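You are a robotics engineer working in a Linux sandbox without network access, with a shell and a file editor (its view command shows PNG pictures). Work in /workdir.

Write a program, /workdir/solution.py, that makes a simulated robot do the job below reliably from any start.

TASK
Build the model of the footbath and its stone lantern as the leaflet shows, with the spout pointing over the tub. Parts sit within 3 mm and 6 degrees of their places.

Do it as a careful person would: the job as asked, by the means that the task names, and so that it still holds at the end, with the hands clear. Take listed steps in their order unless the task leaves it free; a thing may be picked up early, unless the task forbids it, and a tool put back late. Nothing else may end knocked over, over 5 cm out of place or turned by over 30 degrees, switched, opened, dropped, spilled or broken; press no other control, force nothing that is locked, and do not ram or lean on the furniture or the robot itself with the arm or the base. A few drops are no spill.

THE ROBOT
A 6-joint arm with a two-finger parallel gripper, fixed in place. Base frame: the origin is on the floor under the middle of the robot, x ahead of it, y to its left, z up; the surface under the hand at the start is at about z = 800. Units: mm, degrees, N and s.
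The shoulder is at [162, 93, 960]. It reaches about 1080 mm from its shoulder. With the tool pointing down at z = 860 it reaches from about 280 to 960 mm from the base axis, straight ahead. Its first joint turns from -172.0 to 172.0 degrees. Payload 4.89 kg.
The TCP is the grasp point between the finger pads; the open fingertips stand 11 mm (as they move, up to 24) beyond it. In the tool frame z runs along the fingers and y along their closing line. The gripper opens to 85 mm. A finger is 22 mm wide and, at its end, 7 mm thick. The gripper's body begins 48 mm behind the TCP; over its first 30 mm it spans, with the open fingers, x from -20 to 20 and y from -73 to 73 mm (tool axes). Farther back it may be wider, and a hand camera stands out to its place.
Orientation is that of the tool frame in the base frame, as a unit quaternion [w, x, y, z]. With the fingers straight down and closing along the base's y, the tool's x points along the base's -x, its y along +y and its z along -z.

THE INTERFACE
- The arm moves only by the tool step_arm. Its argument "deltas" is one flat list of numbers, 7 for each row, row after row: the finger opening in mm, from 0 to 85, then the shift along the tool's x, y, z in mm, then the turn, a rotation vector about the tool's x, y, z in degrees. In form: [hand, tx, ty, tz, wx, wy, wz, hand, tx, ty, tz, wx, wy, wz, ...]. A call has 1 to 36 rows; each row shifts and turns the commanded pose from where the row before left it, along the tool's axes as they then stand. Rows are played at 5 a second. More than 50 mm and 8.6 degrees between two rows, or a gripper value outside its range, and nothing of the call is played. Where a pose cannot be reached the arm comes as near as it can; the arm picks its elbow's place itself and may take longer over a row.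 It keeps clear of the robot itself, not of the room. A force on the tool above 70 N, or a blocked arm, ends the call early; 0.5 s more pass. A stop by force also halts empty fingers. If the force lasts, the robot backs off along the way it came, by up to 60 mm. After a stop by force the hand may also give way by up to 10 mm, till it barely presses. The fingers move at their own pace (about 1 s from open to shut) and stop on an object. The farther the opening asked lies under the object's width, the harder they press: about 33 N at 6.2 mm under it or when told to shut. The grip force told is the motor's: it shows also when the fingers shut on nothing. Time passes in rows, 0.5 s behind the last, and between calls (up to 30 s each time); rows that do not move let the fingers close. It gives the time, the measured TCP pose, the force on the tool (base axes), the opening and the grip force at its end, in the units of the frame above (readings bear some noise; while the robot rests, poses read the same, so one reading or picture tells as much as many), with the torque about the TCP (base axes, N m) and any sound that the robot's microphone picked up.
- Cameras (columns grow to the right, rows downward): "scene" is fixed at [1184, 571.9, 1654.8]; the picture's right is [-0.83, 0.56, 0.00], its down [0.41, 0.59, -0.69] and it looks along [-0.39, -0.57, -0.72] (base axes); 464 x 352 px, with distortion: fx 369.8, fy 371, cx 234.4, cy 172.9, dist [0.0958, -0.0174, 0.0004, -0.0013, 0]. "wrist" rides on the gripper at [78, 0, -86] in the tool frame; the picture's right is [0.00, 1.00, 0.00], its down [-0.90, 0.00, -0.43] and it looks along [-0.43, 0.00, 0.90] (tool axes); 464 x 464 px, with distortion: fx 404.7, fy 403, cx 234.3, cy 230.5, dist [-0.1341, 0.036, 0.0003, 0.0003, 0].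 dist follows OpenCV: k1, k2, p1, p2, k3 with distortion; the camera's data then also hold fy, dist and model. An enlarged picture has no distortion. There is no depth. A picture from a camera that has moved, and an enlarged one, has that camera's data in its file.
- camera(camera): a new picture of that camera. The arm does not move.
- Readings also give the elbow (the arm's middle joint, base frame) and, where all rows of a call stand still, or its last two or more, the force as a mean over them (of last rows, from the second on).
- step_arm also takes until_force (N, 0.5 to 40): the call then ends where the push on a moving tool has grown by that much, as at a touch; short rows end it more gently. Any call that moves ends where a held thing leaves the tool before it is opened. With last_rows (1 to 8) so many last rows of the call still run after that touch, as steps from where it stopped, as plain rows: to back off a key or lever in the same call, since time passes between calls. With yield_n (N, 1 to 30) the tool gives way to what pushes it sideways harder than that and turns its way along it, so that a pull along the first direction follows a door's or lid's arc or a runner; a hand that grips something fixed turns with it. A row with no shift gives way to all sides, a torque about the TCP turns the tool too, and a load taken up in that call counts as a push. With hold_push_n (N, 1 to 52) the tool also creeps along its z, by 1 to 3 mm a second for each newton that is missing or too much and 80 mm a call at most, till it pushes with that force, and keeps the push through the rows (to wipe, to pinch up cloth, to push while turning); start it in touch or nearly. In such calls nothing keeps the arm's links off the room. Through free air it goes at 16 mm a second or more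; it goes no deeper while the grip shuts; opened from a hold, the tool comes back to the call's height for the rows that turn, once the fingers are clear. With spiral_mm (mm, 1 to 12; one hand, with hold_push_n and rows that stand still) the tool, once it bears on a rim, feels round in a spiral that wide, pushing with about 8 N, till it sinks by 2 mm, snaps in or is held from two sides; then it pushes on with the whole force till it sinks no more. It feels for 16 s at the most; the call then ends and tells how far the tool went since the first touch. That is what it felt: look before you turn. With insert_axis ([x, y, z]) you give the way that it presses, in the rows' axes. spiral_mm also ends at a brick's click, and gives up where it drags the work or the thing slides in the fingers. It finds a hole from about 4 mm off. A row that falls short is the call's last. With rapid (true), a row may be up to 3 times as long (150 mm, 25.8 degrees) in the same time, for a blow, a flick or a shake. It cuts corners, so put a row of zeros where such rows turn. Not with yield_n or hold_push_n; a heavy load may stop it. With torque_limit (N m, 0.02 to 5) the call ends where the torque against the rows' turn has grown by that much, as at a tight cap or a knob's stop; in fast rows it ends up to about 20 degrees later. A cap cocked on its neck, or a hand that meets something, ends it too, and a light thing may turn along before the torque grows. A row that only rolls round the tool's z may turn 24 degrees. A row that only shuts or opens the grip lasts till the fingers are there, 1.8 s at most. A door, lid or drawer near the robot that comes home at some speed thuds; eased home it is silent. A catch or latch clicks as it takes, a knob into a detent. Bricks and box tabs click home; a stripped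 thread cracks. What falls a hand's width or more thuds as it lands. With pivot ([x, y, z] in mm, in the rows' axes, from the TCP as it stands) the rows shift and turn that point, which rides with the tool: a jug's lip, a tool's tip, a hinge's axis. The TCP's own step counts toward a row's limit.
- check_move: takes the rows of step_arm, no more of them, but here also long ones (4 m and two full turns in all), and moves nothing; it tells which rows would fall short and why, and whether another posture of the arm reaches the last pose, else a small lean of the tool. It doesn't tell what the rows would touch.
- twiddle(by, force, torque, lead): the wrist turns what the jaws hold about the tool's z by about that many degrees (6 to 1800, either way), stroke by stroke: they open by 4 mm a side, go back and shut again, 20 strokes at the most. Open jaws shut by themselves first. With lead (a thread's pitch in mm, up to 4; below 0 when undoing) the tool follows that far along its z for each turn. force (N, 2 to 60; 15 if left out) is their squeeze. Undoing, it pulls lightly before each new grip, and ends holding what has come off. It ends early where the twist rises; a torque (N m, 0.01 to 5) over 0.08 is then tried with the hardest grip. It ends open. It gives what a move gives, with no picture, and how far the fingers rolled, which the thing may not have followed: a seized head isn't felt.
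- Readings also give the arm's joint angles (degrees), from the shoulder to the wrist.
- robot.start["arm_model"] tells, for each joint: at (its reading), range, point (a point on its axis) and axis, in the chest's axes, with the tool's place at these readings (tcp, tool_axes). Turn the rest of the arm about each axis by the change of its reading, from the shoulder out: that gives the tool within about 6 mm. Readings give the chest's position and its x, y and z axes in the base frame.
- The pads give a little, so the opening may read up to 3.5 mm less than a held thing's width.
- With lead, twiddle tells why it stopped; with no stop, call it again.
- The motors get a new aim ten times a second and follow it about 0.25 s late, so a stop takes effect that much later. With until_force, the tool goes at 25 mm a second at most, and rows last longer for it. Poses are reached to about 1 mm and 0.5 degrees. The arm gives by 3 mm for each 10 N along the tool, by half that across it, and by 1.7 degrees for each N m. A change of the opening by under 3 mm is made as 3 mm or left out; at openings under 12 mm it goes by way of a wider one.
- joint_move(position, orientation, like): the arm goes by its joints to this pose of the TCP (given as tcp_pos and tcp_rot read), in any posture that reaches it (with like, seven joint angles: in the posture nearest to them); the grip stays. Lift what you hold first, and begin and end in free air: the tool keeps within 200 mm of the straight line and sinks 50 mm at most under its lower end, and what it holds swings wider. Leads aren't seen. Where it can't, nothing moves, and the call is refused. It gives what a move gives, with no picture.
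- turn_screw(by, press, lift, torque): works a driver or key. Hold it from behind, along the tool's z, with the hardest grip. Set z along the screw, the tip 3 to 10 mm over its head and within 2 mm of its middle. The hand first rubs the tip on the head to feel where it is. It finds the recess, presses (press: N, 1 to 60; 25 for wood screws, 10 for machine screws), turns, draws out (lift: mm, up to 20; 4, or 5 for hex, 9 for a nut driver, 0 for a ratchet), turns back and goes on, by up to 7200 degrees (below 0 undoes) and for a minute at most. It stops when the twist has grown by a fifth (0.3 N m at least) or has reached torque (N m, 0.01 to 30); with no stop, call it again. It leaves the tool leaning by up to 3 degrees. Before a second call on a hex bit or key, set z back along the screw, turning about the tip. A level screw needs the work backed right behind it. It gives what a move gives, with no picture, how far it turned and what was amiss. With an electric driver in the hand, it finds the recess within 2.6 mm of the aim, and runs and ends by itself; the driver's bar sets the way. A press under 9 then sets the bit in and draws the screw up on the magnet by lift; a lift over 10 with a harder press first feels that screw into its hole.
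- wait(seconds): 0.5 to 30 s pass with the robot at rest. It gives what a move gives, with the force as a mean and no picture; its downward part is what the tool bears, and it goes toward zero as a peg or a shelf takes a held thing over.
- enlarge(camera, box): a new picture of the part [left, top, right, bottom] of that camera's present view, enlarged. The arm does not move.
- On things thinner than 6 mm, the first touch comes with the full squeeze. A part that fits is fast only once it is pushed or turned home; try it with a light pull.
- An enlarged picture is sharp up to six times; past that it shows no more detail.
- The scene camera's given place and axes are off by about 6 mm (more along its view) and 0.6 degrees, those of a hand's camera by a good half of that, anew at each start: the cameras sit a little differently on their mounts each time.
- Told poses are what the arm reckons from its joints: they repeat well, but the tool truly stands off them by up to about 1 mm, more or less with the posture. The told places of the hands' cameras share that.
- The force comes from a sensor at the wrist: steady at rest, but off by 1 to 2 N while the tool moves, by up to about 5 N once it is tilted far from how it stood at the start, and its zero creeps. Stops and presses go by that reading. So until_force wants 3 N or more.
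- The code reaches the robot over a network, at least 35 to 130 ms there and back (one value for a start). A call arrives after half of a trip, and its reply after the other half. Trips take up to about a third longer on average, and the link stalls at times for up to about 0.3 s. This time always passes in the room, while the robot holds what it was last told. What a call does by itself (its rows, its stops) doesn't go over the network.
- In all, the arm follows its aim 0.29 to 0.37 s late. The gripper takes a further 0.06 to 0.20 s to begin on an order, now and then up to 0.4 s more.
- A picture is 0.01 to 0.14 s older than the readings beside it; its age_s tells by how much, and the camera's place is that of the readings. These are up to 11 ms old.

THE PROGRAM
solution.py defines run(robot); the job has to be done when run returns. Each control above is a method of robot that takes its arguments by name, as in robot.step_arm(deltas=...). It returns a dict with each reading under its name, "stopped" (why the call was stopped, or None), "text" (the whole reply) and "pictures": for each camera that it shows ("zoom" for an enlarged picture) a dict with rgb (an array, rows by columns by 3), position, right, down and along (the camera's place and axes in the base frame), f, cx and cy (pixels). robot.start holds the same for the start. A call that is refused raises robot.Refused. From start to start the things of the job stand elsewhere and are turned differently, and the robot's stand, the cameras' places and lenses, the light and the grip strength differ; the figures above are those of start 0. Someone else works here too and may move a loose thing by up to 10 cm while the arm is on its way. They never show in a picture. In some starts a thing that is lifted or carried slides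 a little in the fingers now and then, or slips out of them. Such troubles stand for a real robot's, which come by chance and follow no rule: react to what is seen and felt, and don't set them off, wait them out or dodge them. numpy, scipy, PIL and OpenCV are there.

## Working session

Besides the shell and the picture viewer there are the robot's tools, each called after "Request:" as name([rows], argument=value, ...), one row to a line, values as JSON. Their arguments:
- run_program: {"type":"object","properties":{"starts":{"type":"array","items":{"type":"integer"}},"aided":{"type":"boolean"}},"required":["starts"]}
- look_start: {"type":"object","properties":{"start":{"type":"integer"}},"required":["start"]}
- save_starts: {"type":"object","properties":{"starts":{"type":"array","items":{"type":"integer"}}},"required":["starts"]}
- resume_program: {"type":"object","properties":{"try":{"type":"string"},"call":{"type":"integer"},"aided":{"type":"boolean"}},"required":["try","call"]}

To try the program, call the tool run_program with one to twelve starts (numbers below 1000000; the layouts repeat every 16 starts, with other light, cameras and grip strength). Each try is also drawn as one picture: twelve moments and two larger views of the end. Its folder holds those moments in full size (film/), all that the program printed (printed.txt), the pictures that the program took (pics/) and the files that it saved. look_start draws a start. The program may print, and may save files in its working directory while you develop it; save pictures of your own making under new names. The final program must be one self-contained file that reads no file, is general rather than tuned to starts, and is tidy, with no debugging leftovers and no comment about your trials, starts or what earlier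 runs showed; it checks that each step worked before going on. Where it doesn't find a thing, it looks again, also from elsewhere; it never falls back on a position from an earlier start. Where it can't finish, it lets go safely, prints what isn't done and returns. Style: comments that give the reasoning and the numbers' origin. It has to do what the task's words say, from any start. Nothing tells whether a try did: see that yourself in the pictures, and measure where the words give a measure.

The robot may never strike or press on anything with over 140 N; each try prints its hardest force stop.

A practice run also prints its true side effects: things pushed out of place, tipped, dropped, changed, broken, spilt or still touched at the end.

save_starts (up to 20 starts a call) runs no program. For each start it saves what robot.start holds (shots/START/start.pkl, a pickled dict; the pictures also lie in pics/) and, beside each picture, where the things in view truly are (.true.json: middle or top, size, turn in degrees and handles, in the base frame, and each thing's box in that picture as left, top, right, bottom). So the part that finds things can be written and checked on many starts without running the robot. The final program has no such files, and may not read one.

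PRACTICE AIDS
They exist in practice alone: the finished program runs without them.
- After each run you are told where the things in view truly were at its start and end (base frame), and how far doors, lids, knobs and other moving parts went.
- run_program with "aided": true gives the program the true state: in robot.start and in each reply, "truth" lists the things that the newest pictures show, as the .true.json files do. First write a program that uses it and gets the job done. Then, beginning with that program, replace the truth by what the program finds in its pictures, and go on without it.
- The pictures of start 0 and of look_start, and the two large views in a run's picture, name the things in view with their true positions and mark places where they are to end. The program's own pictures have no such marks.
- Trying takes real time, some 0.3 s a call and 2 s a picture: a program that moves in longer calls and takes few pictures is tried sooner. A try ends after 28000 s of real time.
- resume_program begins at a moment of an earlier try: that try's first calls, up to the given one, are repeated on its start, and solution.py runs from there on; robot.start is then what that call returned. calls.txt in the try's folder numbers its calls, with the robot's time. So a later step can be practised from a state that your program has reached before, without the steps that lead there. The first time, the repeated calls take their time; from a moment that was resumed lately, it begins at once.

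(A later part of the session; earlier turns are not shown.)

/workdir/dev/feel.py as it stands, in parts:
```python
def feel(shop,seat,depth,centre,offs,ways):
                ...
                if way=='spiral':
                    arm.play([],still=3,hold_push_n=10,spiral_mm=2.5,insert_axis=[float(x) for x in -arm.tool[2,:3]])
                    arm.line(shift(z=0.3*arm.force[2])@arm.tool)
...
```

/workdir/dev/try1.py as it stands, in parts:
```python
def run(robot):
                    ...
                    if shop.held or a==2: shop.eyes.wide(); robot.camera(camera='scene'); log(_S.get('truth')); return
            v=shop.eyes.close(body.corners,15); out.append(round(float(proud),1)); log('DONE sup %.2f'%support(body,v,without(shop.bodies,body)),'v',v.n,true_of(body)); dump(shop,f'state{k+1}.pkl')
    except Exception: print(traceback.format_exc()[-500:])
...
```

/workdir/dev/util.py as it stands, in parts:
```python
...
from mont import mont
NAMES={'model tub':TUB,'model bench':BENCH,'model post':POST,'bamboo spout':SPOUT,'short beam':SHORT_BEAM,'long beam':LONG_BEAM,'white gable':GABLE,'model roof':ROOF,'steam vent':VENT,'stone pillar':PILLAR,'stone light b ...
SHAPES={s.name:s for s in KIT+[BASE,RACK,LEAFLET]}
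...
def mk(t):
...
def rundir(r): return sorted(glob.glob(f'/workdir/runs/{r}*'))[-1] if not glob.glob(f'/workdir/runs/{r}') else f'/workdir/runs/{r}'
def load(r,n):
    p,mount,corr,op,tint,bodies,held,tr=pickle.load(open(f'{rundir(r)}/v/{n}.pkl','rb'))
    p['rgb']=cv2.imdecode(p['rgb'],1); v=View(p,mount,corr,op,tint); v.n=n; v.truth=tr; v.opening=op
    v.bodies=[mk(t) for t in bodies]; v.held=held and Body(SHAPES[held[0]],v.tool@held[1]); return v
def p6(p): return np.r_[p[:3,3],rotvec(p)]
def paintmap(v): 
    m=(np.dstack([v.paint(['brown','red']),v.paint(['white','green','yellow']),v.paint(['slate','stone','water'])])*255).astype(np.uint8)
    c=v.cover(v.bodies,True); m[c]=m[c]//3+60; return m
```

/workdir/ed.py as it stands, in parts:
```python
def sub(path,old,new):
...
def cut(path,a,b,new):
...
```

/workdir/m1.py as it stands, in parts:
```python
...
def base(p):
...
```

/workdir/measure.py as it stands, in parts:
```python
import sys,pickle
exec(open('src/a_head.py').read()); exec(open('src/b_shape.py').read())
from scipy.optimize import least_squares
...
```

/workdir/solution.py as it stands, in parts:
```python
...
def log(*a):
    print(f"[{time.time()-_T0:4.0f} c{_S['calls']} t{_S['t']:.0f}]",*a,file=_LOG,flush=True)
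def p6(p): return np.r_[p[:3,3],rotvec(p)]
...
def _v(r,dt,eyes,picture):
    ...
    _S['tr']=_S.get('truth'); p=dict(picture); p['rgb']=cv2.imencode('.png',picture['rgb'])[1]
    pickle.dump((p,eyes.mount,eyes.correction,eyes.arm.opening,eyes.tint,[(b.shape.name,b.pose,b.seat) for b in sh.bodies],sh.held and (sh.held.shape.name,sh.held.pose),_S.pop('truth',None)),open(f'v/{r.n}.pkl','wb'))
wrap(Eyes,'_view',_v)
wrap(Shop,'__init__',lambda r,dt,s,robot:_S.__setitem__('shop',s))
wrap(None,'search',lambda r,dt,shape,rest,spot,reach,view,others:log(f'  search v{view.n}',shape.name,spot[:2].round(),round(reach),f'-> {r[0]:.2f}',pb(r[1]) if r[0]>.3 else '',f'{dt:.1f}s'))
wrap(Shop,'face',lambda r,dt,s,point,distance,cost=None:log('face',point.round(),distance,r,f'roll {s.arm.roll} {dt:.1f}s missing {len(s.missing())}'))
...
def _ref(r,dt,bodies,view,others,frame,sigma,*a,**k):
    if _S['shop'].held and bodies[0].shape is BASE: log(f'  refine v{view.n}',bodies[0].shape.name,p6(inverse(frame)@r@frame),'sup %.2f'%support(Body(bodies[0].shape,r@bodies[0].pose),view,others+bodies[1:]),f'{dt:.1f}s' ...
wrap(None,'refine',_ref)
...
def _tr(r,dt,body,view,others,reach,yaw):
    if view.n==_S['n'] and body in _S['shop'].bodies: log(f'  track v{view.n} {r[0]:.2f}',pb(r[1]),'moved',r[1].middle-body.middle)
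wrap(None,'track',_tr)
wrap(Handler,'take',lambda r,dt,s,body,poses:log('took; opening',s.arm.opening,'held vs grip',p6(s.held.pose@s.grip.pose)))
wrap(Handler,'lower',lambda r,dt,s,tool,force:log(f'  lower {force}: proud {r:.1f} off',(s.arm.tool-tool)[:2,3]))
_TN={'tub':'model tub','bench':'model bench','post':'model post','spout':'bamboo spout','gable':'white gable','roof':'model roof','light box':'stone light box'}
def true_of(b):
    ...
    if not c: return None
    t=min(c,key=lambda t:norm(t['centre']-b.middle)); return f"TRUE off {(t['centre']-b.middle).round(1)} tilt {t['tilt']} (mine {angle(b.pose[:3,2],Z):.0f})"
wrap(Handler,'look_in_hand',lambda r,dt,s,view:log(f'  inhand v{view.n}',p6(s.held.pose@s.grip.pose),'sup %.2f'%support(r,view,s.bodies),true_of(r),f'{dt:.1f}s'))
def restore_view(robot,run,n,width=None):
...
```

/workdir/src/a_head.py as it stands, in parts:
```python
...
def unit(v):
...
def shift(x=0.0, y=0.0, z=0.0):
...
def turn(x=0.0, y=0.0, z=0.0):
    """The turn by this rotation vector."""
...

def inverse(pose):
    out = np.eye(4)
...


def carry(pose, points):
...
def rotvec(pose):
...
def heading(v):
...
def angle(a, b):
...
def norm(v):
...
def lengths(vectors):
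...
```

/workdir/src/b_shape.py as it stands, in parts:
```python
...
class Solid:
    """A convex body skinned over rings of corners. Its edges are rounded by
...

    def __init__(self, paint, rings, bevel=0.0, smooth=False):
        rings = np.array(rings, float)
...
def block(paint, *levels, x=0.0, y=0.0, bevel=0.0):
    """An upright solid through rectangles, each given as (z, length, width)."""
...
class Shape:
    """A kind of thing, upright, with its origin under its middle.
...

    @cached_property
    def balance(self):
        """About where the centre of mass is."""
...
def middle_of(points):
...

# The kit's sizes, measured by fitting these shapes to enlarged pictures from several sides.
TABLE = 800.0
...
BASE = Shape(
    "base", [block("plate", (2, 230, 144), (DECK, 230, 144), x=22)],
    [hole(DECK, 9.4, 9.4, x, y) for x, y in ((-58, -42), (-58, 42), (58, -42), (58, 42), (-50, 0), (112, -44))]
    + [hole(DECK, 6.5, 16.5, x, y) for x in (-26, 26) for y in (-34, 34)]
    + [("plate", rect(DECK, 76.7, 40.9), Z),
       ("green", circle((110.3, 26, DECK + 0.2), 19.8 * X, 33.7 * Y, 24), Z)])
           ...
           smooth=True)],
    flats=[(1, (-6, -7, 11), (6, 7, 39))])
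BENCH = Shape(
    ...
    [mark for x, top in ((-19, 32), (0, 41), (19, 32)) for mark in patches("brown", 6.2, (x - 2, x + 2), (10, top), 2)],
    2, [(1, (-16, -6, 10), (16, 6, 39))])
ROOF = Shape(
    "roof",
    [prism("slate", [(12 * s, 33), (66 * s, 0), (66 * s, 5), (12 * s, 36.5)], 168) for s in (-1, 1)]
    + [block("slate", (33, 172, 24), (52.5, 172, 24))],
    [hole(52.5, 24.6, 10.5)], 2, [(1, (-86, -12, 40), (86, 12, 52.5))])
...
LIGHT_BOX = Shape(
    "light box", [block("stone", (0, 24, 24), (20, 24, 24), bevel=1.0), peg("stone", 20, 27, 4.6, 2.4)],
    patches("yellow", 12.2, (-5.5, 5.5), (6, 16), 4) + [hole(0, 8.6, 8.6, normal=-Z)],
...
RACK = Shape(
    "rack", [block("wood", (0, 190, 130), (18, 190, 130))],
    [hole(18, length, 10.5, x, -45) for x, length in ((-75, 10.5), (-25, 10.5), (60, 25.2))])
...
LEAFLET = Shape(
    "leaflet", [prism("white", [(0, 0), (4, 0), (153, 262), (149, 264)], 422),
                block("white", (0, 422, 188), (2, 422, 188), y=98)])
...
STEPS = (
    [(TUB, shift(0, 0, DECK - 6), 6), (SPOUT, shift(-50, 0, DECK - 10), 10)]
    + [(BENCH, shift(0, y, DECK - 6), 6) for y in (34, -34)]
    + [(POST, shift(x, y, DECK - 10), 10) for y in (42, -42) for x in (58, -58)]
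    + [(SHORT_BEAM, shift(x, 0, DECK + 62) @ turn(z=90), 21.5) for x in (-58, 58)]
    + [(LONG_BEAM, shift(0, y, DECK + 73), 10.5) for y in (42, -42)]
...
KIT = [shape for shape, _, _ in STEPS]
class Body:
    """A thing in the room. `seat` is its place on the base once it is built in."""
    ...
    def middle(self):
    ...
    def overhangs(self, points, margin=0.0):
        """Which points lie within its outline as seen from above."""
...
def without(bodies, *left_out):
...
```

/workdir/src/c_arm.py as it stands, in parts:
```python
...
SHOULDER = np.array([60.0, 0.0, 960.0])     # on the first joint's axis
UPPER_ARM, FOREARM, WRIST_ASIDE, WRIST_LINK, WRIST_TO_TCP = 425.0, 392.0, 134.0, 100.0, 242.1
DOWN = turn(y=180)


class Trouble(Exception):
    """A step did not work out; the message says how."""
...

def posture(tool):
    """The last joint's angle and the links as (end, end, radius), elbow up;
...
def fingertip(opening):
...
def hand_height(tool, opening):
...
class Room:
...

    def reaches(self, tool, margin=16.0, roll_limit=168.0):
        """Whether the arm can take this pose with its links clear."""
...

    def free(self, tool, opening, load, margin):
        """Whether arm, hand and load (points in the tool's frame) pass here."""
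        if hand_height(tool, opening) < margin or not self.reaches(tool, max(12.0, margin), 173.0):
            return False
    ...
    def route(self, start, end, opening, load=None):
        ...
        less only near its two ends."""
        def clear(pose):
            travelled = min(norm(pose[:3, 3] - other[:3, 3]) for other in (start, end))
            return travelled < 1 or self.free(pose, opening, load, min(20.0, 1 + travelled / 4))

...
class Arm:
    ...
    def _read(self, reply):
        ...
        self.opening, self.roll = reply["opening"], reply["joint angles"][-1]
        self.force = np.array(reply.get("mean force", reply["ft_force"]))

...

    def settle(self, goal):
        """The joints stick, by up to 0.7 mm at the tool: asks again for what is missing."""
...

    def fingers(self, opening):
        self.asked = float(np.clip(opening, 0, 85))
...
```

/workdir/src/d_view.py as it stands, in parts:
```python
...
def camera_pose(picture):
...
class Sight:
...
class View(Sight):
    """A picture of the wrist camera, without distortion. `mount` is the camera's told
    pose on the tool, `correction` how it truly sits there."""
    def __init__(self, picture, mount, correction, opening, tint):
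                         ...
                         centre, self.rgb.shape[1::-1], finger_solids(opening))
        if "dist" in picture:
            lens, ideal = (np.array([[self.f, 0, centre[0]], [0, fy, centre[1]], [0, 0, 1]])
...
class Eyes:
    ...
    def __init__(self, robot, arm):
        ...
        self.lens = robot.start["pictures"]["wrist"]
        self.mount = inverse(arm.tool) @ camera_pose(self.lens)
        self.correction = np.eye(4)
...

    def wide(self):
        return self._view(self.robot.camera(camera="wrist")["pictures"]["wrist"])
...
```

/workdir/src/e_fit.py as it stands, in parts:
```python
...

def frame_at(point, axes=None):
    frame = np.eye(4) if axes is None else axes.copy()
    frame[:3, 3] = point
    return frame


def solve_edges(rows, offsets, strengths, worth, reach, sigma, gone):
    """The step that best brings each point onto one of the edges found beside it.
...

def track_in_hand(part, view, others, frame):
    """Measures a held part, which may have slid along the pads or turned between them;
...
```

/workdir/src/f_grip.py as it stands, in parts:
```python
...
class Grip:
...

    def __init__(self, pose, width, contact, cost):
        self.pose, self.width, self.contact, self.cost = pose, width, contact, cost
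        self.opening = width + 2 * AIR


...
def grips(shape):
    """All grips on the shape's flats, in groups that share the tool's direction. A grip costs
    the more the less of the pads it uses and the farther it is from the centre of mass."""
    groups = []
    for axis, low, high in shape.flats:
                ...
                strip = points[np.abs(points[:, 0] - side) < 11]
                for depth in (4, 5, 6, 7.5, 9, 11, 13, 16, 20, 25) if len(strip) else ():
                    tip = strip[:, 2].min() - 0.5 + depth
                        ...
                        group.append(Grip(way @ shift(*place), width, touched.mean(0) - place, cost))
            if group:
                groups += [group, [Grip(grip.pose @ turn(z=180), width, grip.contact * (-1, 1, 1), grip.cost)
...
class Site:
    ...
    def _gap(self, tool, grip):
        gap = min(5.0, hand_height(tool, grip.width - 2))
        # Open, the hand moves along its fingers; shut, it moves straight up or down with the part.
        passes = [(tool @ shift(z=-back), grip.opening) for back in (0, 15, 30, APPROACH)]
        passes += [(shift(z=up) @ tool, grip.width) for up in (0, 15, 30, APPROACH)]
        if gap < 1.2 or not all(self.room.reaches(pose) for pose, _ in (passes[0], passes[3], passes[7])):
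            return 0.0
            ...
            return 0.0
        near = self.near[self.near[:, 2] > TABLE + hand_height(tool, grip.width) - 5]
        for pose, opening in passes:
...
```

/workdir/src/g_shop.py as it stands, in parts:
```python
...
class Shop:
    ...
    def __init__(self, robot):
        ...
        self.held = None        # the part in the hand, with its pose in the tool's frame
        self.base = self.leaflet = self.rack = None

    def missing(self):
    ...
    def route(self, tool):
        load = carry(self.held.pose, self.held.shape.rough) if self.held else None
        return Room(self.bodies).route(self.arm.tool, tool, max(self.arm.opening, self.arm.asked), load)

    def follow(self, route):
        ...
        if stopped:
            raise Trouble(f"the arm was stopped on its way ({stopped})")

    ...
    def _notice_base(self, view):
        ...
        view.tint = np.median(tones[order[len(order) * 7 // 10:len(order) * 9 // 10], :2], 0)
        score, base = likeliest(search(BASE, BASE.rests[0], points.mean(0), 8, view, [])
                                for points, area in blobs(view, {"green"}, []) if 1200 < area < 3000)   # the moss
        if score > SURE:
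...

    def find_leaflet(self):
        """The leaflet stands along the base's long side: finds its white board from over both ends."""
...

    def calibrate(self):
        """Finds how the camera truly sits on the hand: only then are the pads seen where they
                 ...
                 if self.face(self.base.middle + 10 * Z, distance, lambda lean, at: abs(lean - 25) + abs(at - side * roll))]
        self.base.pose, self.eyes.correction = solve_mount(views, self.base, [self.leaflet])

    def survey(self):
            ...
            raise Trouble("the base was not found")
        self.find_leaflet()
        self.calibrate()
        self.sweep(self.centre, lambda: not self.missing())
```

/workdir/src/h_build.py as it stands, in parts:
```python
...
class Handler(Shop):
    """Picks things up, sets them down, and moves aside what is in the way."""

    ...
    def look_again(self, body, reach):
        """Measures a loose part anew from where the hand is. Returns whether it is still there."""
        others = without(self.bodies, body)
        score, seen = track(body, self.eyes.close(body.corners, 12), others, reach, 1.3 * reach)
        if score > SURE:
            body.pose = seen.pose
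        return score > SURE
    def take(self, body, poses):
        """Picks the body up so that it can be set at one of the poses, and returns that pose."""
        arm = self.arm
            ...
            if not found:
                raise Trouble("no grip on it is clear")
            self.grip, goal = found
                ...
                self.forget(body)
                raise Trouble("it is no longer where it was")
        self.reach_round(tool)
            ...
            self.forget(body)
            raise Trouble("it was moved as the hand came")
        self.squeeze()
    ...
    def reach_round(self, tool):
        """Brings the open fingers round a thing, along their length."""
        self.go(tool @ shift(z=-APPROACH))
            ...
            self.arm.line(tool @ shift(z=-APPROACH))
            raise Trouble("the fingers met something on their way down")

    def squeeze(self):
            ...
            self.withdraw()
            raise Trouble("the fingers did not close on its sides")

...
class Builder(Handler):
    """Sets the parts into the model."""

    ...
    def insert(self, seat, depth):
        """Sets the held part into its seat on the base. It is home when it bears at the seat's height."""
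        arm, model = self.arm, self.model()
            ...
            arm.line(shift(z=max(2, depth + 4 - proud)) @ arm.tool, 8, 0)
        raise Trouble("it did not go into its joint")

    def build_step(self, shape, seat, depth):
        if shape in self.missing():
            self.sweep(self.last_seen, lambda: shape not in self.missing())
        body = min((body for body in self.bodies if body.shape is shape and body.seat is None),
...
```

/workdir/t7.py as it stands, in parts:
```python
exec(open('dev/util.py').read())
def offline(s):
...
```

```bash
cd /workdir && export OMP_NUM_THREADS=1 OPENBLAS_NUM_THREADS=1; mkdir -p old && cp -r src old/src_021 && cat > e1.py <<'E'
from ed import *
# --- views hang on the TCP reading
cut('src/d_view.py','''    """A picture of the wrist camera, without''','''        if "dist" in picture''','''    """A picture of the wrist camera, without distortion. `mount` is the camera's pose on the tool."""

    def __init__(self, picture, tool, mount, opening, tint):
        self.rgb, self.tint = picture["rgb"], tint
        centre = np.array([picture["cx"], picture["cy"]]) - 0.5     # told from the pixels' corners
        super().__init__(tool, tool @ mount, float(picture["f"]), centre, self.rgb.shape[1::-1],
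                         finger_solids(opening))
''')
cut('src/d_view.py','''        self.mount = inverse(arm.tool)''','''    def wide(self)''','''        self.told_mount = self.mount = inverse(arm.tool) @ camera_pose(self.lens)
        self.tint = np.zeros(2)     # the table's log(red / green) and log(blue / green)

    def _view(self, picture):
        # The told places of camera and TCP disagree by up to 1 mm. The arm is steered
        # by the TCP's, so the pictures go by that too.
        tool = frame_at(self.arm.tool[:3, 3], camera_pose(picture) @ inverse(self.told_mount))
        return View(picture, tool, self.mount, self.arm.opening, self.tint)

    def sight(self, tool, opening):
        return Sight(tool, tool @ self.mount, self.lens["f"], (self.lens["cx"], self.lens["cy"]),
                     self.lens["rgb"].shape[1::-1], finger_solids(opening))

''')
fa='''def frame_at(point, axes=None):
    frame = np.eye(4) if axes is None else axes.copy()
    frame[:3, 3] = point
    return frame


'''
sub('src/e_fit.py',fa,''); sub('src/a_head.py','def inverse(pose)',fa+'def inverse(pose)')
sub('src/g_shop.py','''        self.base.pose, self.eyes.correction = solve_mount(views, self.base, [self.leaflet])''','''        self.base.pose, correction = solve_mount(views, self.base, [self.leaflet])
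        self.eyes.mount = self.eyes.mount @ correction''')
sub('src/g_shop.py','''        if score > SURE:
            plate =''','''        if not base:
            return
        # The camera is not set right yet, so the base may seem a few mm off the table.
        seeming = refine([base], view, [], frame_at(base.middle), (3, 3, 5, 0.5, 0.5, 1), (3.0, 2.0, 1.2)) @ base.pose
        if support(Body(BASE, seeming), view, []) > SURE:
            plate =''')
sub('src/g_shop.py','''        score, base = likeliest(search(BASE, BASE.rests[0], points.mean(0), 8, view, [])
                                for''','''        _, base = likeliest(search(BASE, BASE.rests[0], points.mean(0), 8, view, [])
                            for''')
cut('src/g_shop.py','    def find_leaflet','    def calibrate','''    def find_leaflet(self, guess):
        """Finds the leaflet's white board within 120 mm of the guess, from before both its ends."""
        views = [self.eyes.wide() for x in (-170, 170) if self.face(carry(guess, (x, -100, 0)), 470)]
        leaflet, score = Body(LEAFLET, guess), 0
        others = without(self.bodies, self.leaflet)
        for reach, step, yaws in ((120, 8, span(15, 3)), (10, 2, span(3, 0.5))):
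            moves = grid_of_moves(leaflet.pose, span(reach, step), span(reach, step), 0, 0, 0, yaws)
            scores = np.zeros(len(moves))
            for view in views:
                white = view.paint({"white"}) * ~view.cover(others, fingers=True)
                scores += contrast(leaflet, moves, view, [], cv2.GaussianBlur(white, (0, 0), step / 2), step)
            leaflet.pose, score = moves[scores.argmax()] @ leaflet.pose, scores.max()
        if score < 0.6:
            raise Trouble("the leaflet's stand was not found, so the arm could not keep clear of it")
        self.leaflet, self.bodies = leaflet, others + [leaflet]

''')
sub('src/g_shop.py','''        self.find_leaflet()
        self.calibrate()
        self.sweep(self.centre, lambda: not self.missing())
''','''        self.find_leaflet(self.base.pose @ shift(22, 160))     # it stands along the base's long side
        self.calibrate()
        self.find_leaflet(self.leaflet.pose)
        self.leaflet_home = self.leaflet.pose
        self.sweep(self.centre, lambda: not self.missing())
        # The base is square to the table, so the rectangle round all that stands there is table too.
        corners = carry(inverse(self.base.pose), np.vstack([body.corners for body in self.bodies]))
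        self.table = Body(Shape("table", [block("wood", *((z, *np.ptp(corners, axis=0)[:2]) for z in (-1, 0)))]),
                          self.base.pose @ shift(*middle_of(corners)[:2]))
''')
sub('src/g_shop.py','''        self.base = self.leaflet = self.rack = None
''','''        self.base = self.rack = self.leaflet = self.leaflet_home = self.table = None

    def loose(self):
        return [body for body in self.bodies if body.shape in KIT and body.seat is None]
''')
sub('src/g_shop.py','''        return Room(self.bodies).route(self.arm.tool, tool, max(self.arm.opening, self.arm.asked), load)''','''        return Room(self.bodies).route(self.arm.tool, tool, max(self.arm.opening, self.arm.asked), load)''')
# --- arm
cut('src/c_arm.py','    def settle','    def fingers','')
cut('src/c_arm.py','    def reaches','    def gap','''    def link_gap(self, tool, roll_limit=168.0):
        """How far the arm's links are from the things and the table; below 0 out of reach."""
        found = posture(tool)
        if not found or abs(found[0]) > roll_limit:
            return -np.inf
        gap = np.inf
        for a, b, radius in found[1]:
            offsets = self.tall - a
            offsets -= np.clip(offsets @ (b - a) / ((b - a) @ (b - a)), 0, 1)[:, None] * (b - a)
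            nearest = np.sqrt(np.einsum("ij,ij->i", offsets, offsets).min(initial=1e9))
            gap = min(gap, min(nearest, a[2] - TABLE, b[2] - TABLE) - radius)
        return gap

''')
sub('src/c_arm.py','''    def free(self, tool, opening, load, margin):''','''    def free(self, tool, opening, load, margin, link_margin=0.0):''')
sub('src/c_arm.py','''not self.reaches(tool, max(12.0, margin), 173.0)''','''self.link_gap(tool, 173.0) < max(margin, link_margin)''')
sub('src/c_arm.py','''        def clear(pose):
''','''        link_margin = min(LINK_MARGIN, self.link_gap(start, 180.0)) - 4

        def clear(pose):
''')
sub('src/c_arm.py','''min(20.0, 1 + travelled / 4))''','''min(20.0, 1 + travelled / 4), link_margin)''')
sub('src/c_arm.py','''DOWN = turn(y=180)
''','''DOWN = turn(y=180)
LINK_MARGIN = 16.0      # the leaflet's top, which the links pass, is known to about 10 mm
''')
# --- grips
cut('src/f_grip.py','''                for depth in (4,''','''            if group:''','''                for depth in (5, 6, 7.3, 9.3, 11, 13, 16, 20, 25) if len(strip) else ():
                    tip = strip[:, 2].min() - 0.5 + depth
                    touched, place = strip[strip[:, 2] < tip], np.array([side, 0, tip - fingertip(width)])
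                    if len(touched) >= 60:
                        lever = carry(way, touched.mean(0)) - shape.balance
                        cost = (150 / len(touched) + 6 / depth + 0.02 * depth
                                + 0.04 * norm(lever[:2]) + 0.02 * abs(side))
                        group.append(Grip(way @ shift(*place), width, touched.mean(0) - place, cost))
''')
sub('src/f_grip.py','''A grip costs
    the more the less of the pads it uses and the farther it is from the centre of mass."""''','''A grip costs
    the more the less of the pads it uses, the sooner a sliding part would leave
    their tips, and the farther it is from the centre of mass."""''')
cut('src/f_grip.py','''        gap = min(5.0, hand_height''','''        # Open, the hand''','''        gap, height = 5.0, hand_height(tool, grip.width - 1)
''')
sub('src/f_grip.py','''        if gap < 1.2 or not all(self.room.reaches(pose) for pose, _ in (passes[0], passes[3], passes[7])):''','''        if height < 1.2 or any(self.room.link_gap(passes[k][0]) < LINK_MARGIN for k in (0, 3, 7)):''')
sub('src/f_grip.py','''        near = self.near[self.near[:, 2] > TABLE + hand_height(tool, grip.width) - 5]''','''        near = self.near[self.near[:, 2] > TABLE + height - 1.2]      # heights are known well enough for that''')
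sub('src/b_shape.py','''flats=[(1, (-6, -7, 11), (6, 7, 39))])''','''flats=[(1, (-6, -7, 11), (6, 7, 39)), (0, (-7, -6, 11), (7, 6, 27))])''')
sub('src/b_shape.py','''2, [(1, (-16, -6, 10), (16, 6, 39))])''','''2, [(1, (-16, -6, 10), (16, 6, 39)), (0, (-32.5, -6, 10), (32.5, 6, 26.4))])''')
sub('src/b_shape.py','''    @cached_property
    def balance''','''    def tilt(self, pose):
        """How far from upright it is at that pose."""
        return min(angle((pose @ like)[:3, 2], Z) for like in self.likes)

    @cached_property
    def balance''')
E
python3 e1.py && rm src/h_build.py && cat > src/h_hand.py <<'E'


# --------------------------------------------------------- handling things

class Handler(Shop):
    """Picks things up, sets them down, and moves aside what is in the way."""

    def __init__(self, robot):
        super().__init__(robot)
        self.grip = None

    def plan(self, body, poses, others=None):
        """A grip that takes the body and sets it at one of these poses, with a
        clear way between: (grip, pose) or None."""
        others = without(others or self.bodies, body)
        room = Room(others)

        def penalty(grip, goal):
            postures = [posture(pose @ grip.pose) for pose in (body.pose, goal.body.pose)]
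            rolls = [self.arm.roll] + [found[0] if found else 0 for found in postures]
            # The camera has to see the joint, and the less the hand rolls the better.
            camera = shift(z=20) @ goal.body.pose @ grip.pose @ self.eyes.mount
            blind = Sight(camera, camera, 1, (0, 0), (0, 0), []).hidden(goal.body.middle[None] + 15 * Z, others)[0]
            return 3 * blind + 0.002 * np.abs(np.diff(rolls)).sum()

        found = choose_grip(Site(body, room), [Site(Body(body.shape, pose), room) for pose in poses], penalty)
        if not found:
            return None
        grip, pose = found[0], found[1].body.pose
        ends = [shift(z=APPROACH) @ end @ grip.pose for end in (body.pose, pose)]
        return room.route(*ends, grip.width, carry(inverse(grip.pose), body.shape.rough)) and (grip, pose)

    def look_again(self, body, reach):
        """Measures a loose part anew from where the hand is. Returns whether it is still there."""
        score, seen = track(body, self.eyes.close(body.corners, 12), without(self.bodies, body), reach, 1.3 * reach)
        if score > SURE:
            body.pose = seen.pose
        return score > SURE

    def take(self, body, poses):
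        """Picks the body up so that it can be set at one of the poses, and returns that pose."""
        arm = self.arm
        for attempt in range(4):
            found = self.plan(body, poses)
            if not found:
                raise Trouble("no grip on it is clear")
            self.grip, goal = found
            tool = body.pose @ self.grip.pose
            off = inverse(arm.tool) @ tool @ shift(z=-APPROACH)
            arm.asked = self.grip.opening
            if attempt and norm(off[:3, 3]) < 20 and norm(rotvec(off)) < 12:
                break
            self.go(tool @ shift(z=-APPROACH))
            if not self.look_again(body, 7):
                self.forget(body)
                raise Trouble("it is no longer where it was")
        self.reach_round(tool)
        if not self.look_again(body, 2):
            self.withdraw()
            self.forget(body)
            raise Trouble("it was moved as the hand came")
        self.squeeze()
        # The pads centre and square the part; along them it stays where it was.
        off = inverse(arm.tool) @ body.pose @ self.grip.pose
        self.held = Body(body.shape, shift(off[0, 3], 0, off[2, 3]) @ turn(y=rotvec(off)[1]) @ inverse(self.grip.pose))
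        self.forget(body)
        self.follow(between(arm.tool, shift(z=APPROACH) @ arm.tool, 10))
        return goal

    def reach_round(self, tool):
        """Brings the open fingers round a thing, along their length."""
        self.go(tool @ shift(z=-APPROACH))
        if self.arm.line(tool, stride=10, until_force=5) and norm((self.arm.tool - tool)[:3, 3]) > 2.5:
            self.arm.line(tool @ shift(z=-APPROACH))
            raise Bumped("the fingers met something on their way down")

    def squeeze(self):
        self.arm.fingers(self.grip.width - SQUEEZE)
        if not -3.5 < self.arm.opening - self.grip.width < 2:
            self.withdraw()
            raise Bumped("the fingers did not close on its sides")

    def withdraw(self):
        if self.arm.asked < self.grip.opening:
            self.arm.fingers(self.grip.opening)
        self.arm.line(self.arm.tool @ shift(z=-APPROACH), stride=15, still=3)

    def let_go(self):
        body = Body(self.held.shape, self.arm.tool @ self.held.pose)
        self.held = None
        self.bodies.append(body)
        self.withdraw()
        return body

    def lower(self, tool, force):
        """Goes down to the tool pose till the held part bears with that force, for which
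        the arm gives by 0.3 mm a newton. Returns how far above the pose it got."""
        self.arm.line(shift(z=-3 - 0.3 * force) @ tool, 1.5, 1, until_force=force)
        self.check_hold()
        return self.arm.tool[2, 3] - tool[2, 3]

    def look_in_hand(self, view=None):
        """Measures how the part sits between the pads, and returns it as a body in the room."""
        view = view or self.eyes.close(carry(self.arm.tool, self.held.corners), 12)
        part = Body(self.held.shape, view.tool @ self.held.pose)
        part = track_in_hand(part, view, self.bodies, view.tool @ shift(*self.grip.contact))[1]
        self.held.pose = inverse(view.tool) @ part.pose
        return part

    def set_down(self, pose):
        self.go(shift(z=APPROACH) @ pose @ inverse(self.held.pose))
        self.look_in_hand()
        tool = pose @ inverse(self.held.pose)
        self.follow(between(self.arm.tool, shift(z=10) @ tool, 12))
        self.lower(shift(z=-5) @ tool, 3)
        body = self.let_go()
        body.pose = pose
        if not self.look_again(body, 7):
            self.forget(body)

    def free_places(self, shape, rest, near, others):
        """Up to six places on the table, nearest first, where the shape can rest 30 mm from
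        the others and well within reach. Each is a list of poses, turned this way and that."""
        spots = carry(self.table.pose, np.stack(np.meshgrid(span(700, 20), span(400, 20), 0), -1).reshape(-1, 3))
        spots = spots[self.table.overhangs(spots, -40) & (np.abs(lengths((spots - SHOULDER)[:, :2]) - 660) < 170)]
        taken = cKDTree(Room(others).rough[:, :2])
        spots = spots[taken.query(spots[:, :2])[0] > 40] * (1, 1, 0)
        rest, chosen = shift(*-carry(rest, shape.middle)[:2]) @ rest, []
        for spot in spots[np.argsort(lengths((spots - near)[:, :2]))]:
            if len(chosen) < 6 and all(norm(spot - other) > 110 for other in chosen):
                poses = [shift(*spot) @ turn(z=yaw) @ rest for yaw in range(0, 360, 30)]
                poses = [pose for pose in poses if taken.query(carry(pose, shape.rough)[:, :2])[0].min() > 30]
                if poses:
                    chosen.append(spot)
                    yield poses

    def put_away(self):
        """Sets the held part on the table, the way up in which it hangs, if there is room."""
        shape, room = self.held.shape, Room(self.bodies)
        up = (self.arm.tool @ self.held.pose)[2, :3]
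        rests = sorted((rest @ like for rest in shape.rests for like in shape.likes), key=lambda rest: -rest[2, :3] @ up)
        for poses in self.free_places(shape, rests[0], self.arm.tool[:3, 3], self.bodies):
            tools = [pose @ inverse(self.held.pose) for pose in poses]
            for tool in sorted(tools, key=lambda tool: norm(rotvec(inverse(self.arm.tool) @ tool))):
                if room.free(shift(z=12) @ tool, self.grip.opening, None, 4, LINK_MARGIN) and self.route(shift(z=APPROACH) @ tool):
                    return self.set_down(tool @ self.held.pose)
        raise Trouble("there is no room to set it down")

    def stopover(self, body, goals, others):
        """A pose on the table where the body can be gripped anew: one that is more
        upright, or one from which it can go on to a goal or be stood up. None if there is none."""
        shape, tilt = body.shape, body.shape.tilt(body.pose)
        lying = sorted((rest for rest in shape.rests[1:] if shape.tilt(rest) < tilt + 45),
                       key=lambda rest: (shape.tilt(rest) > tilt - 30, carry(rest, shape.balance)[2]))
        others = without(others, body)
        for rest in shape.rests[:1] + lying:
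            for poses in self.free_places(shape, rest, (body.middle + self.base.middle) / 2, others):
                while found := self.plan(body, poses, others):
                    parked = Body(shape, found[1])
                    stands = [shift(*parked.middle[:2]) @ turn(z=yaw) @ shape.rests[0] for yaw in range(0, 360, 30)]
                    if shape.tilt(rest) < tilt - 30 or self.plan(parked, goals + stands * (tilt > 30), others):
                        return parked.pose
                    poses = [pose for pose in poses if pose is not parked.pose]
        return None

    def leaflet_grip(self, pose, others):
        """A grip on the board's edge, the hand in the board's plane, that is clear all the way to the pose."""
        stages = [Body(LEAFLET, self.leaflet.pose + (pose - self.leaflet.pose) * t) for t in np.linspace(0, 1, 5)]
        rooms = [Room(others + [stage]) for stage in stages]

        def room_to_spare(grip):
            tools = [[stage.pose @ grip.pose @ shift(z=-back) for back in (0, APPROACH)] for stage in stages]
            return min(40, *(room.link_gap(tool) for room, two in zip(rooms, tools) for tool in two))

        best = max(LEAFLET_GRIPS, key=lambda grip: room_to_spare(grip) - grip.cost)
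        return best if room_to_spare(best) >= LINK_MARGIN else None

    def leaflet_path(self, pose):
        """The leaflet at stages of its way to the pose, and the things that it would come within 10 mm of."""
        stages = [Body(LEAFLET, self.leaflet.pose + (pose - self.leaflet.pose) * t) for t in (0.0, 0.5, 1.0)]

        def in_the_way(body):
            points = carry(body.pose, body.shape.skin)
            # What stands close by the leaflet already may be passed as closely.
            margin = 2 if self.leaflet.overhangs(points, 10).any() else 10
            return any(stage.overhangs(points, margin).any() for stage in stages[1:])

        return stages, [body for body in without(self.bodies, self.leaflet) if in_the_way(body)]

    def slide_leaflet(self, pose):
        """Slides the leaflet over the table to the pose, after moving aside the parts in its way."""
        stages, blockers = self.leaflet_path(pose)
        for body in blockers:
            others = without(self.bodies, body) + stages + [Body(LEAFLET, self.leaflet_home)]
            places = self.free_places(body.shape, body.shape.rests[0], body.middle, others)
            poses = next((poses for poses in places if self.plan(body, poses)), None)
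            if not poses:
                raise Trouble(f"the {body.shape.name} is in the leaflet's way")
            self.set_down(self.take(body, poses))
        self.grip = self.leaflet_grip(pose, without(self.bodies, self.leaflet))
        if not self.grip:
            raise Trouble("no grip on the leaflet is clear")
        arm = self.arm
        arm.asked = self.grip.opening
        self.reach_round(self.leaflet.pose @ self.grip.pose)
        self.squeeze()
        stopped = arm.line(pose @ self.grip.pose, stride=10, until_force=20)
        self.leaflet.pose = frame_at((*(arm.tool @ inverse(self.grip.pose))[:2, 3], pose[2, 3]), pose)
        self.withdraw()
        self.find_leaflet(self.leaflet.pose)
        if stopped:
            raise Bumped(f"the leaflet did not slide freely ({stopped})")

    def make_way(self, works):
        """Slides the leaflet along the base, no farther than needed for works(bodies)
        to hold. Returns whether that could be had."""
        others = without(self.bodies, self.leaflet)
        if works(self.bodies):
            return True
        if not works(others):
            return False
        # Set square to the base, its foot passes the base at an even distance.
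        foot = carry(self.leaflet_home, (0, 98, 0))
        poses = [frame_at(foot, self.base.pose) @ shift(along, -98) for along in span(420, 30)]
        options = []
        for pose in poses:
            blockers = self.leaflet_path(pose)[1]
            if set(blockers) <= set(self.loose()) and self.table.overhangs(carry(pose, [(-100, 0, 0), (100, 0, 0)])).all():
                options.append((norm((pose - self.leaflet.pose)[:3, 3]) + 400 * len(blockers), pose))
        for _, pose in sorted(options, key=lambda option: option[0]):
            # It has to work too if the leaflet ends 15 mm short.
            short = shift(*15 * unit((self.leaflet.pose - pose)[:3, 3])) @ pose
            if all(works(others + [Body(LEAFLET, at)]) for at in (short, pose)) and self.leaflet_grip(pose, others):
                self.slide_leaflet(pose)
                return True
        return False
E
cat > src/i_build.py <<'E'


# --------------------------------------------------------------- building

# Where to try a joint, nearest first: each takes an error of about 1 mm. The camera
# judges least well along the tool's x.
PROBES = sorted(((1.5 * (i + j / 2), 1.3 * j, 0) for i in range(-4, 5) for j in range(-2, 3)),
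                key=lambda at: np.hypot(at[0], 1.6 * at[1]))
ATTEMPTS = 14       # for each step; a part that lies upside down behind the leaflet takes four


class Builder(Handler):
    """Sets the parts into the model."""

    def __init__(self, robot):
        super().__init__(robot)
        self.done = 0       # how many of the STEPS

    def model(self):
        return [self.base] + [body for body in self.bodies if body.seat is not None]

    def aim(self, seat, depth):
        """With the part just over its seat, measures both in one picture, so that the
        camera's and the arm's errors cancel. Returns the tool pose that seats it."""
        goal = self.base.pose @ seat
        self.follow(between(self.arm.tool, shift(z=depth + 4) @ goal @ inverse(self.held.pose), 12))
        corners = carry(goal, self.held.shape.corners)
        view = self.eyes.close(np.vstack([corners, corners + (depth + 4) * Z]), 15)
        part = self.look_in_hand(view)
        move = refine(self.model(), view, [part], frame_at(goal[:3, 3]), (0.7, 0.7, 0.2, 0.02, 0.02, 0.2))
        return move @ goal @ inverse(self.held.pose)

    def feel_in(self, tool, depth):
        """Lowers the part into its joint. Returns how far it stays above its seat."""
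        arm = self.arm
        arm.line(shift(z=depth + 3) @ tool)
        proud = self.lower(tool, 4)
        if proud < 1.2:
            return proud
        if self.held.shape is not ROOF:     # rubbed round, the roof would tip between the pads
            arm.play([], still=3, hold_push_n=10, spiral_mm=2.5, insert_axis=[float(n) for n in -arm.tool[2, :3]])
            self.check_hold()
            arm.line(shift(z=0.5 + 0.3 * max(0.0, arm.force[2])) @ arm.tool)
            force = 6
        elif proud < depth - 1:
            force = 12
        else:
            return proud
        return self.lower(shift(z=tool[2, 3] - arm.tool[2, 3]) @ arm.tool, force)

    def insert(self, seat, depth):
        """Sets the held part into its seat on the base."""
        arm, model = self.arm, self.model()
        self.go(shift(z=APPROACH) @ self.base.pose @ seat @ inverse(self.held.pose))
        part = self.look_in_hand()
        move = refine(model, self.eyes.wide(), [part], frame_at(self.base.middle), (1, 1, 0.2, 0.02, 0.02, 0.3))
        for body in model:
            body.pose = move @ body.pose
        rim = 0.0
        for probe in PROBES[:19 if part.shape is ROOF else 5]:
            tool = self.aim(seat, depth)
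            if Room(self.bodies).gap(shift(z=2) @ tool, self.grip.width) == 0:
                raise Trouble("it has slid too far between the pads")
            proud = self.feel_in(shift(*carry(turn(z=heading(tool[:3, 0])), probe)) @ tool, depth)
            # It is home when it bears at the seat's height, or the joint's depth under where it met the rim.
            if proud < max(2.5, min(rim - depth + 1.5, depth - 2)):
                return
            rim = max(rim, proud)
            arm.line(shift(z=max(2, depth + 4 - proud)) @ arm.tool, 8, 0)
        raise Trouble("it did not go into its joint")

    def sits(self, body):
        """Whether a picture from here shows the part at its seat, within the joint's play."""
        view, others = self.eyes.close(body.corners, 15), without(self.bodies, body)
        move = refine([body], view, others, frame_at(body.middle), (1, 1, 0.3, 0.7, 0.7, 1.5))
        return support(Body(body.shape, move @ body.pose), view, others) > SURE

    def next_part(self, shape, goals):
        """Of the loose parts of that kind the nearest that can be set straight away;
        but first of all one that has fallen on the base."""
        if shape in self.missing():
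            self.sweep(self.last_seen, lambda: shape not in self.missing(), fallen=True)
        parts = sorted((body for body in self.loose() if body.shape is shape),
                       key=lambda body: norm(body.middle - self.base.middle))
        if not parts:
            raise Lost("it was not found")
        return next((body for body in parts if self.base.overhangs(body.corners).any() or self.plan(body, goals)),
                    parts[0])

    def try_step(self, shape, seat, depth):
        """Does the step, or the next thing that it needs. Returns whether the part sits."""
        goals = [self.base.pose @ seat @ like for like in shape.likes]
        body = self.next_part(shape, goals)
        if not self.make_way(lambda bodies: self.plan(body, goals, bodies)):
            pose = self.stopover(body, goals, self.bodies)
            if pose is None:
                pose = self.stopover(body, goals, without(self.bodies, self.leaflet))
            if pose is None or not self.make_way(lambda bodies: self.plan(body, [pose], bodies)):
                raise Lost("the hand cannot get at it")
            self.set_down(self.take(body, [pose]))
            return False
        seat = inverse(self.base.pose) @ self.take(body, goals)
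        self.insert(seat, depth)
        body = self.let_go()
        body.pose = self.base.pose @ seat
        if not self.sits(body) and not (self.face(body.middle, 240) and self.sits(body)):
            self.forget(body)
            raise Trouble("it is not seen in its place")
        body.seat = seat
        return True

    def recover(self, trouble):
        """Frees the hand, and forgets what can no longer be trusted."""
        arm = self.arm
        if isinstance(trouble, Dropped):
            self.held, self.last_seen = None, arm.tool[:3, 3] * (1, 1, 0) + TABLE * Z
        if arm.tool[2, 3] < TABLE + 150:
            arm.line(shift(z=30) @ arm.tool, 10, until_force=15)
        if self.held:
            self.put_away()
        elif isinstance(trouble, Bumped):
            here = arm.tool[:3, 3] * (1, 1, 0) + TABLE * Z
            for body in self.loose():
                if norm(body.middle - here) < 90 + body.shape.radius and not self.rack.overhangs(body.corners).all():
                    self.forget(body)
            self.sweep(here, lambda: not self.missing(), fallen=True)

    def persist(self, action):
        """Repeats the action till it returns true, putting right what goes wrong."""
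        trouble = None
        for _ in range(ATTEMPTS):
            try:
                if trouble:
                    self.recover(trouble)
                    trouble = None
                if action():
                    return
            except Lost:
                raise
            except Trouble as new_trouble:
                trouble = new_trouble
        raise trouble or Trouble("it took too many attempts")

    def build(self):
        self.survey()
        for step in STEPS:
            self.persist(lambda: self.try_step(*step))
            self.done += 1

    def return_leaflet(self):
        """Slides the leaflet toward where it stood. Returns whether it is there, to 20 mm at each corner."""
        if lengths(self.leaflet.corners - carry(self.leaflet_home, LEAFLET.corners)).max() < 20:
            return True
        self.slide_leaflet(self.leaflet_home)
        return False

    def tidy_up(self):
        if self.held:
            self.recover(None)
        if self.table:
            self.persist(self.return_leaflet)
            self.face(self.base.middle + 60 * Z, 380)


def run(robot):
    builder = Builder(robot)
    try:
        builder.build()
        print("The footbath and its lantern are built.")
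    except (Trouble, robot.Refused) as trouble:
        print(f"Stopped, as {trouble}. Not set:", ", ".join(shape.name for shape in KIT[builder.done:]))
    try:
        builder.tidy_up()
    except (Trouble, robot.Refused) as trouble:
        print(f"Not tidied up, as {trouble}.")
E
cat > e1.py <<'E'
from ed import *
sub('src/c_arm.py','''def posture(tool):''','''class Bumped(Trouble):
    """The hand has met something that was not expected there."""


class Lost(Trouble):
    """Trying again would not help."""


def posture(tool):''')
sub('src/f_grip.py','''    def __init__(self, pose, width, contact, cost):''','''    def __init__(self, pose, width, contact, cost, air=AIR):''')
sub('src/f_grip.py','''        self.opening = width + 2 * AIR
''','''        self.opening = width + 2 * air


# The leaflet is taken 20 mm inside the top edge of its board, with the hand in the board's plane.
LEAFLET_GRIPS = [
    Grip(shift(x, 141, 245.6) @ turn(x=-29.6) @ turn(y=lean) @ DOWN @ turn(z=flip) @ shift(z=-20), 4.0, 15 * Z,
         0.05 * abs(lean) + 0.02 * abs(x), 22.0)
    for x in (-190, -100, 0, 100, 190) for lean in (-60, -40, -20, 0, 20, 40, 60) for flip in (0, 180)
    if abs(lean) <= 20 or lean * x > 150 * abs(lean)]
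''')
sub('src/g_shop.py','''raise Trouble(f"the arm was stopped''','''raise Bumped(f"the arm was stopped''')
E
python3 e1.py; cat > dev/log.py <<'E'
import pickle,time,traceback,json,os,copy
np.set_printoptions(precision=2,suppress=True,linewidth=200)
_LOG=open('log.txt','w'); _T0=time.time(); _S={'n':0,'calls':0,'t':0,'shop':None,'ev':[]}
os.makedirs('v',exist_ok=True)
SH={s.name:s for s in KIT+[BASE,RACK,LEAFLET]}
def log(*a):
    print(f"[{time.time()-_T0:4.0f} c{_S['calls']} t{_S['t']:.0f}]",*a,file=_LOG,flush=True)
def p6(p): return np.r_[p[:3,3],rotvec(p)]
def pb(b): return f"{b.shape.name} {b.middle.round(1)} yaw {heading(b.pose[:3,0]):.1f} tilt {angle(b.pose[:3,2],Z):.0f}" if b else None
class Rec:
    def __init__(s,r): s.r=r; s.start=r.start; s.Refused=r.Refused; s.last=r.start
    def __getattr__(s,n):
        f=getattr(s.r,n)
        def g(**k):
            out=f(**k); _S['calls']+=1; _S['t']=out.get('time_s',_S['t']); s.last=out
            if out.get('truth'): _S['truth']=out['truth']
            if n not in('camera','enlarge'):
                opt={a:b for a,b in k.items() if a not in('deltas','insert_axis')}
                if opt or out['stopped'] or out.get('sound'): log('   ',n,len(k.get('deltas',[]))//7,opt,'->',(out['stopped'] or '-').split(';')[0][:110].replace('the force on the tool changed by as much as was asked','touch'),'tcp',np.array(out['tcp_pos']),'F',np.array(out.get('mean force',out['ft_force'])),'op',out['opening'],out.get('sound',''),[l for l in out['text'].split('\n') if l.split(':')[0] not in out and l.strip()] or '')
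            return out
        return g
def wrap(owner,name,after,before=None):
    f=getattr(owner,name) if owner else globals()[name]
    def g(*a,**k):
        if before: before(*a,**k)
        t=time.time(); r=f(*a,**k)
        if after: after(r,time.time()-t,*a,**k)
        return r
    setattr(owner,name,g) if owner else globals().__setitem__(name,g)
def state(sh):
    e=sh.eyes
    return dict(told=e.told_mount,mount=e.mount,tint=e.tint,opening=sh.arm.opening,asked=sh.arm.asked,tool=sh.arm.tool,roll=sh.arm.roll,bodies=[(b.shape.name,b.pose,b.seat) for b in sh.bodies],held=sh.held and (sh.held.shape.name,sh.held.pose),
      grip=getattr(sh,'grip',None) and vars(sh.grip),calls=_S['calls'],n=_S['n'],done=getattr(sh,'done',0),home=sh.leaflet_home,table=sh.table and (sh.table.shape.solids[0].rings,sh.table.pose),last_seen=sh.last_seen,centre=sh.centre,lens={k:(v if k!='rgb' else v.shape) for k,v in e.lens.items()})
def _v(r,dt,eyes,picture):
    _S['n']+=1; r.n=_S['n']; sh=_S['shop']
    _S['tr']=_S.get('truth'); p=dict(picture); p['rgb']=cv2.imencode('.png',picture['rgb'])[1]
    pickle.dump(dict(state(sh),p=p,vtool=r.tool,truth=_S.pop('truth',None)),open(f'v/{r.n}.pkl','wb'))
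wrap(Eyes,'_view',_v)
wrap(Shop,'__init__',lambda r,dt,s,robot:_S.__setitem__('shop',s))
wrap(None,'search',lambda r,dt,shape,rest,spot,reach,view,others:log(f'  search v{view.n}',shape.name,spot[:2].round(),round(reach),f'-> {r[0]:.2f}',pb(r[1]) if r[0]>.3 else '',f'{dt:.1f}s'))
wrap(Shop,'face',lambda r,dt,s,point,distance,*a,**k:log('face',point.round(),distance,r,f'roll {s.arm.roll} {dt:.1f}s next v{_S["n"]+1} missing {len(s.missing())}'))
wrap(Shop,'calibrate',lambda r,dt,s:log('calib',p6(inverse(s.eyes.told_mount)@s.eyes.mount),pb(s.base)))
wrap(Shop,'find_leaflet',lambda r,dt,s,g:log('leaflet',p6(inverse(s.base.pose)@s.leaflet.pose)[[0,1,5]],'vs guess',p6(inverse(g)@s.leaflet.pose)[[0,1,5]],f'v{_S["n"]}',true_of(s.leaflet)))
def dump(shop): pickle.dump(state(shop),open(f'v/c{_S["calls"]}.pkl','wb'))
def set_state(shop,d):
    e=shop.eyes; e.told_mount,e.mount,e.tint=d['told'],d['mount'],d['tint']; shop.arm.asked=d['asked']; shop.bodies=[]
    for n,p,seat in d['bodies']:
        b=Body(SH[n],p); b.seat=seat; shop.bodies.append(b)
        if n in('base','rack','leaflet'): setattr(shop,n,b)
    shop.centre,shop.last_seen,shop.leaflet_home,shop.done=d['centre'],d['last_seen'],d['home'],d['done']
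    if d['table']: shop.table=Body(Shape('table',[Solid('wood',d['table'][0])]),d['table'][1])
    if d['held']: shop.held=Body(SH[d['held'][0]],d['held'][1])
    if d['grip']: shop.grip=copy.copy(LEAFLET_GRIPS[0]); vars(shop.grip).update(d['grip'])
def restore(robot,run,name):
    d=pickle.load(open(f'/workdir/runs/{run}/v/{name}.pkl','rb')); lens=dict(d['lens'],rgb=np.zeros(d['lens']['rgb'],np.uint8)); _S['calls']=d['calls']; _S['n']=d['n']
    st=dict(robot.wait(seconds=0.5)); st['pictures']={'wrist':lens,'scene':lens}; robot.start=st
    shop=Builder(robot); set_state(shop,d)
    return shop
def _ref(r,dt,bodies,view,others,frame,sigma,*a,**k):
    if _S['shop'].held and bodies[0].shape is BASE: log(f'  refine v{view.n}',bodies[0].shape.name,p6(inverse(frame)@r@frame),'sup %.2f'%support(Body(bodies[0].shape,r@bodies[0].pose),view,others+bodies[1:]),f'{dt:.1f}s')
wrap(None,'refine',_ref)
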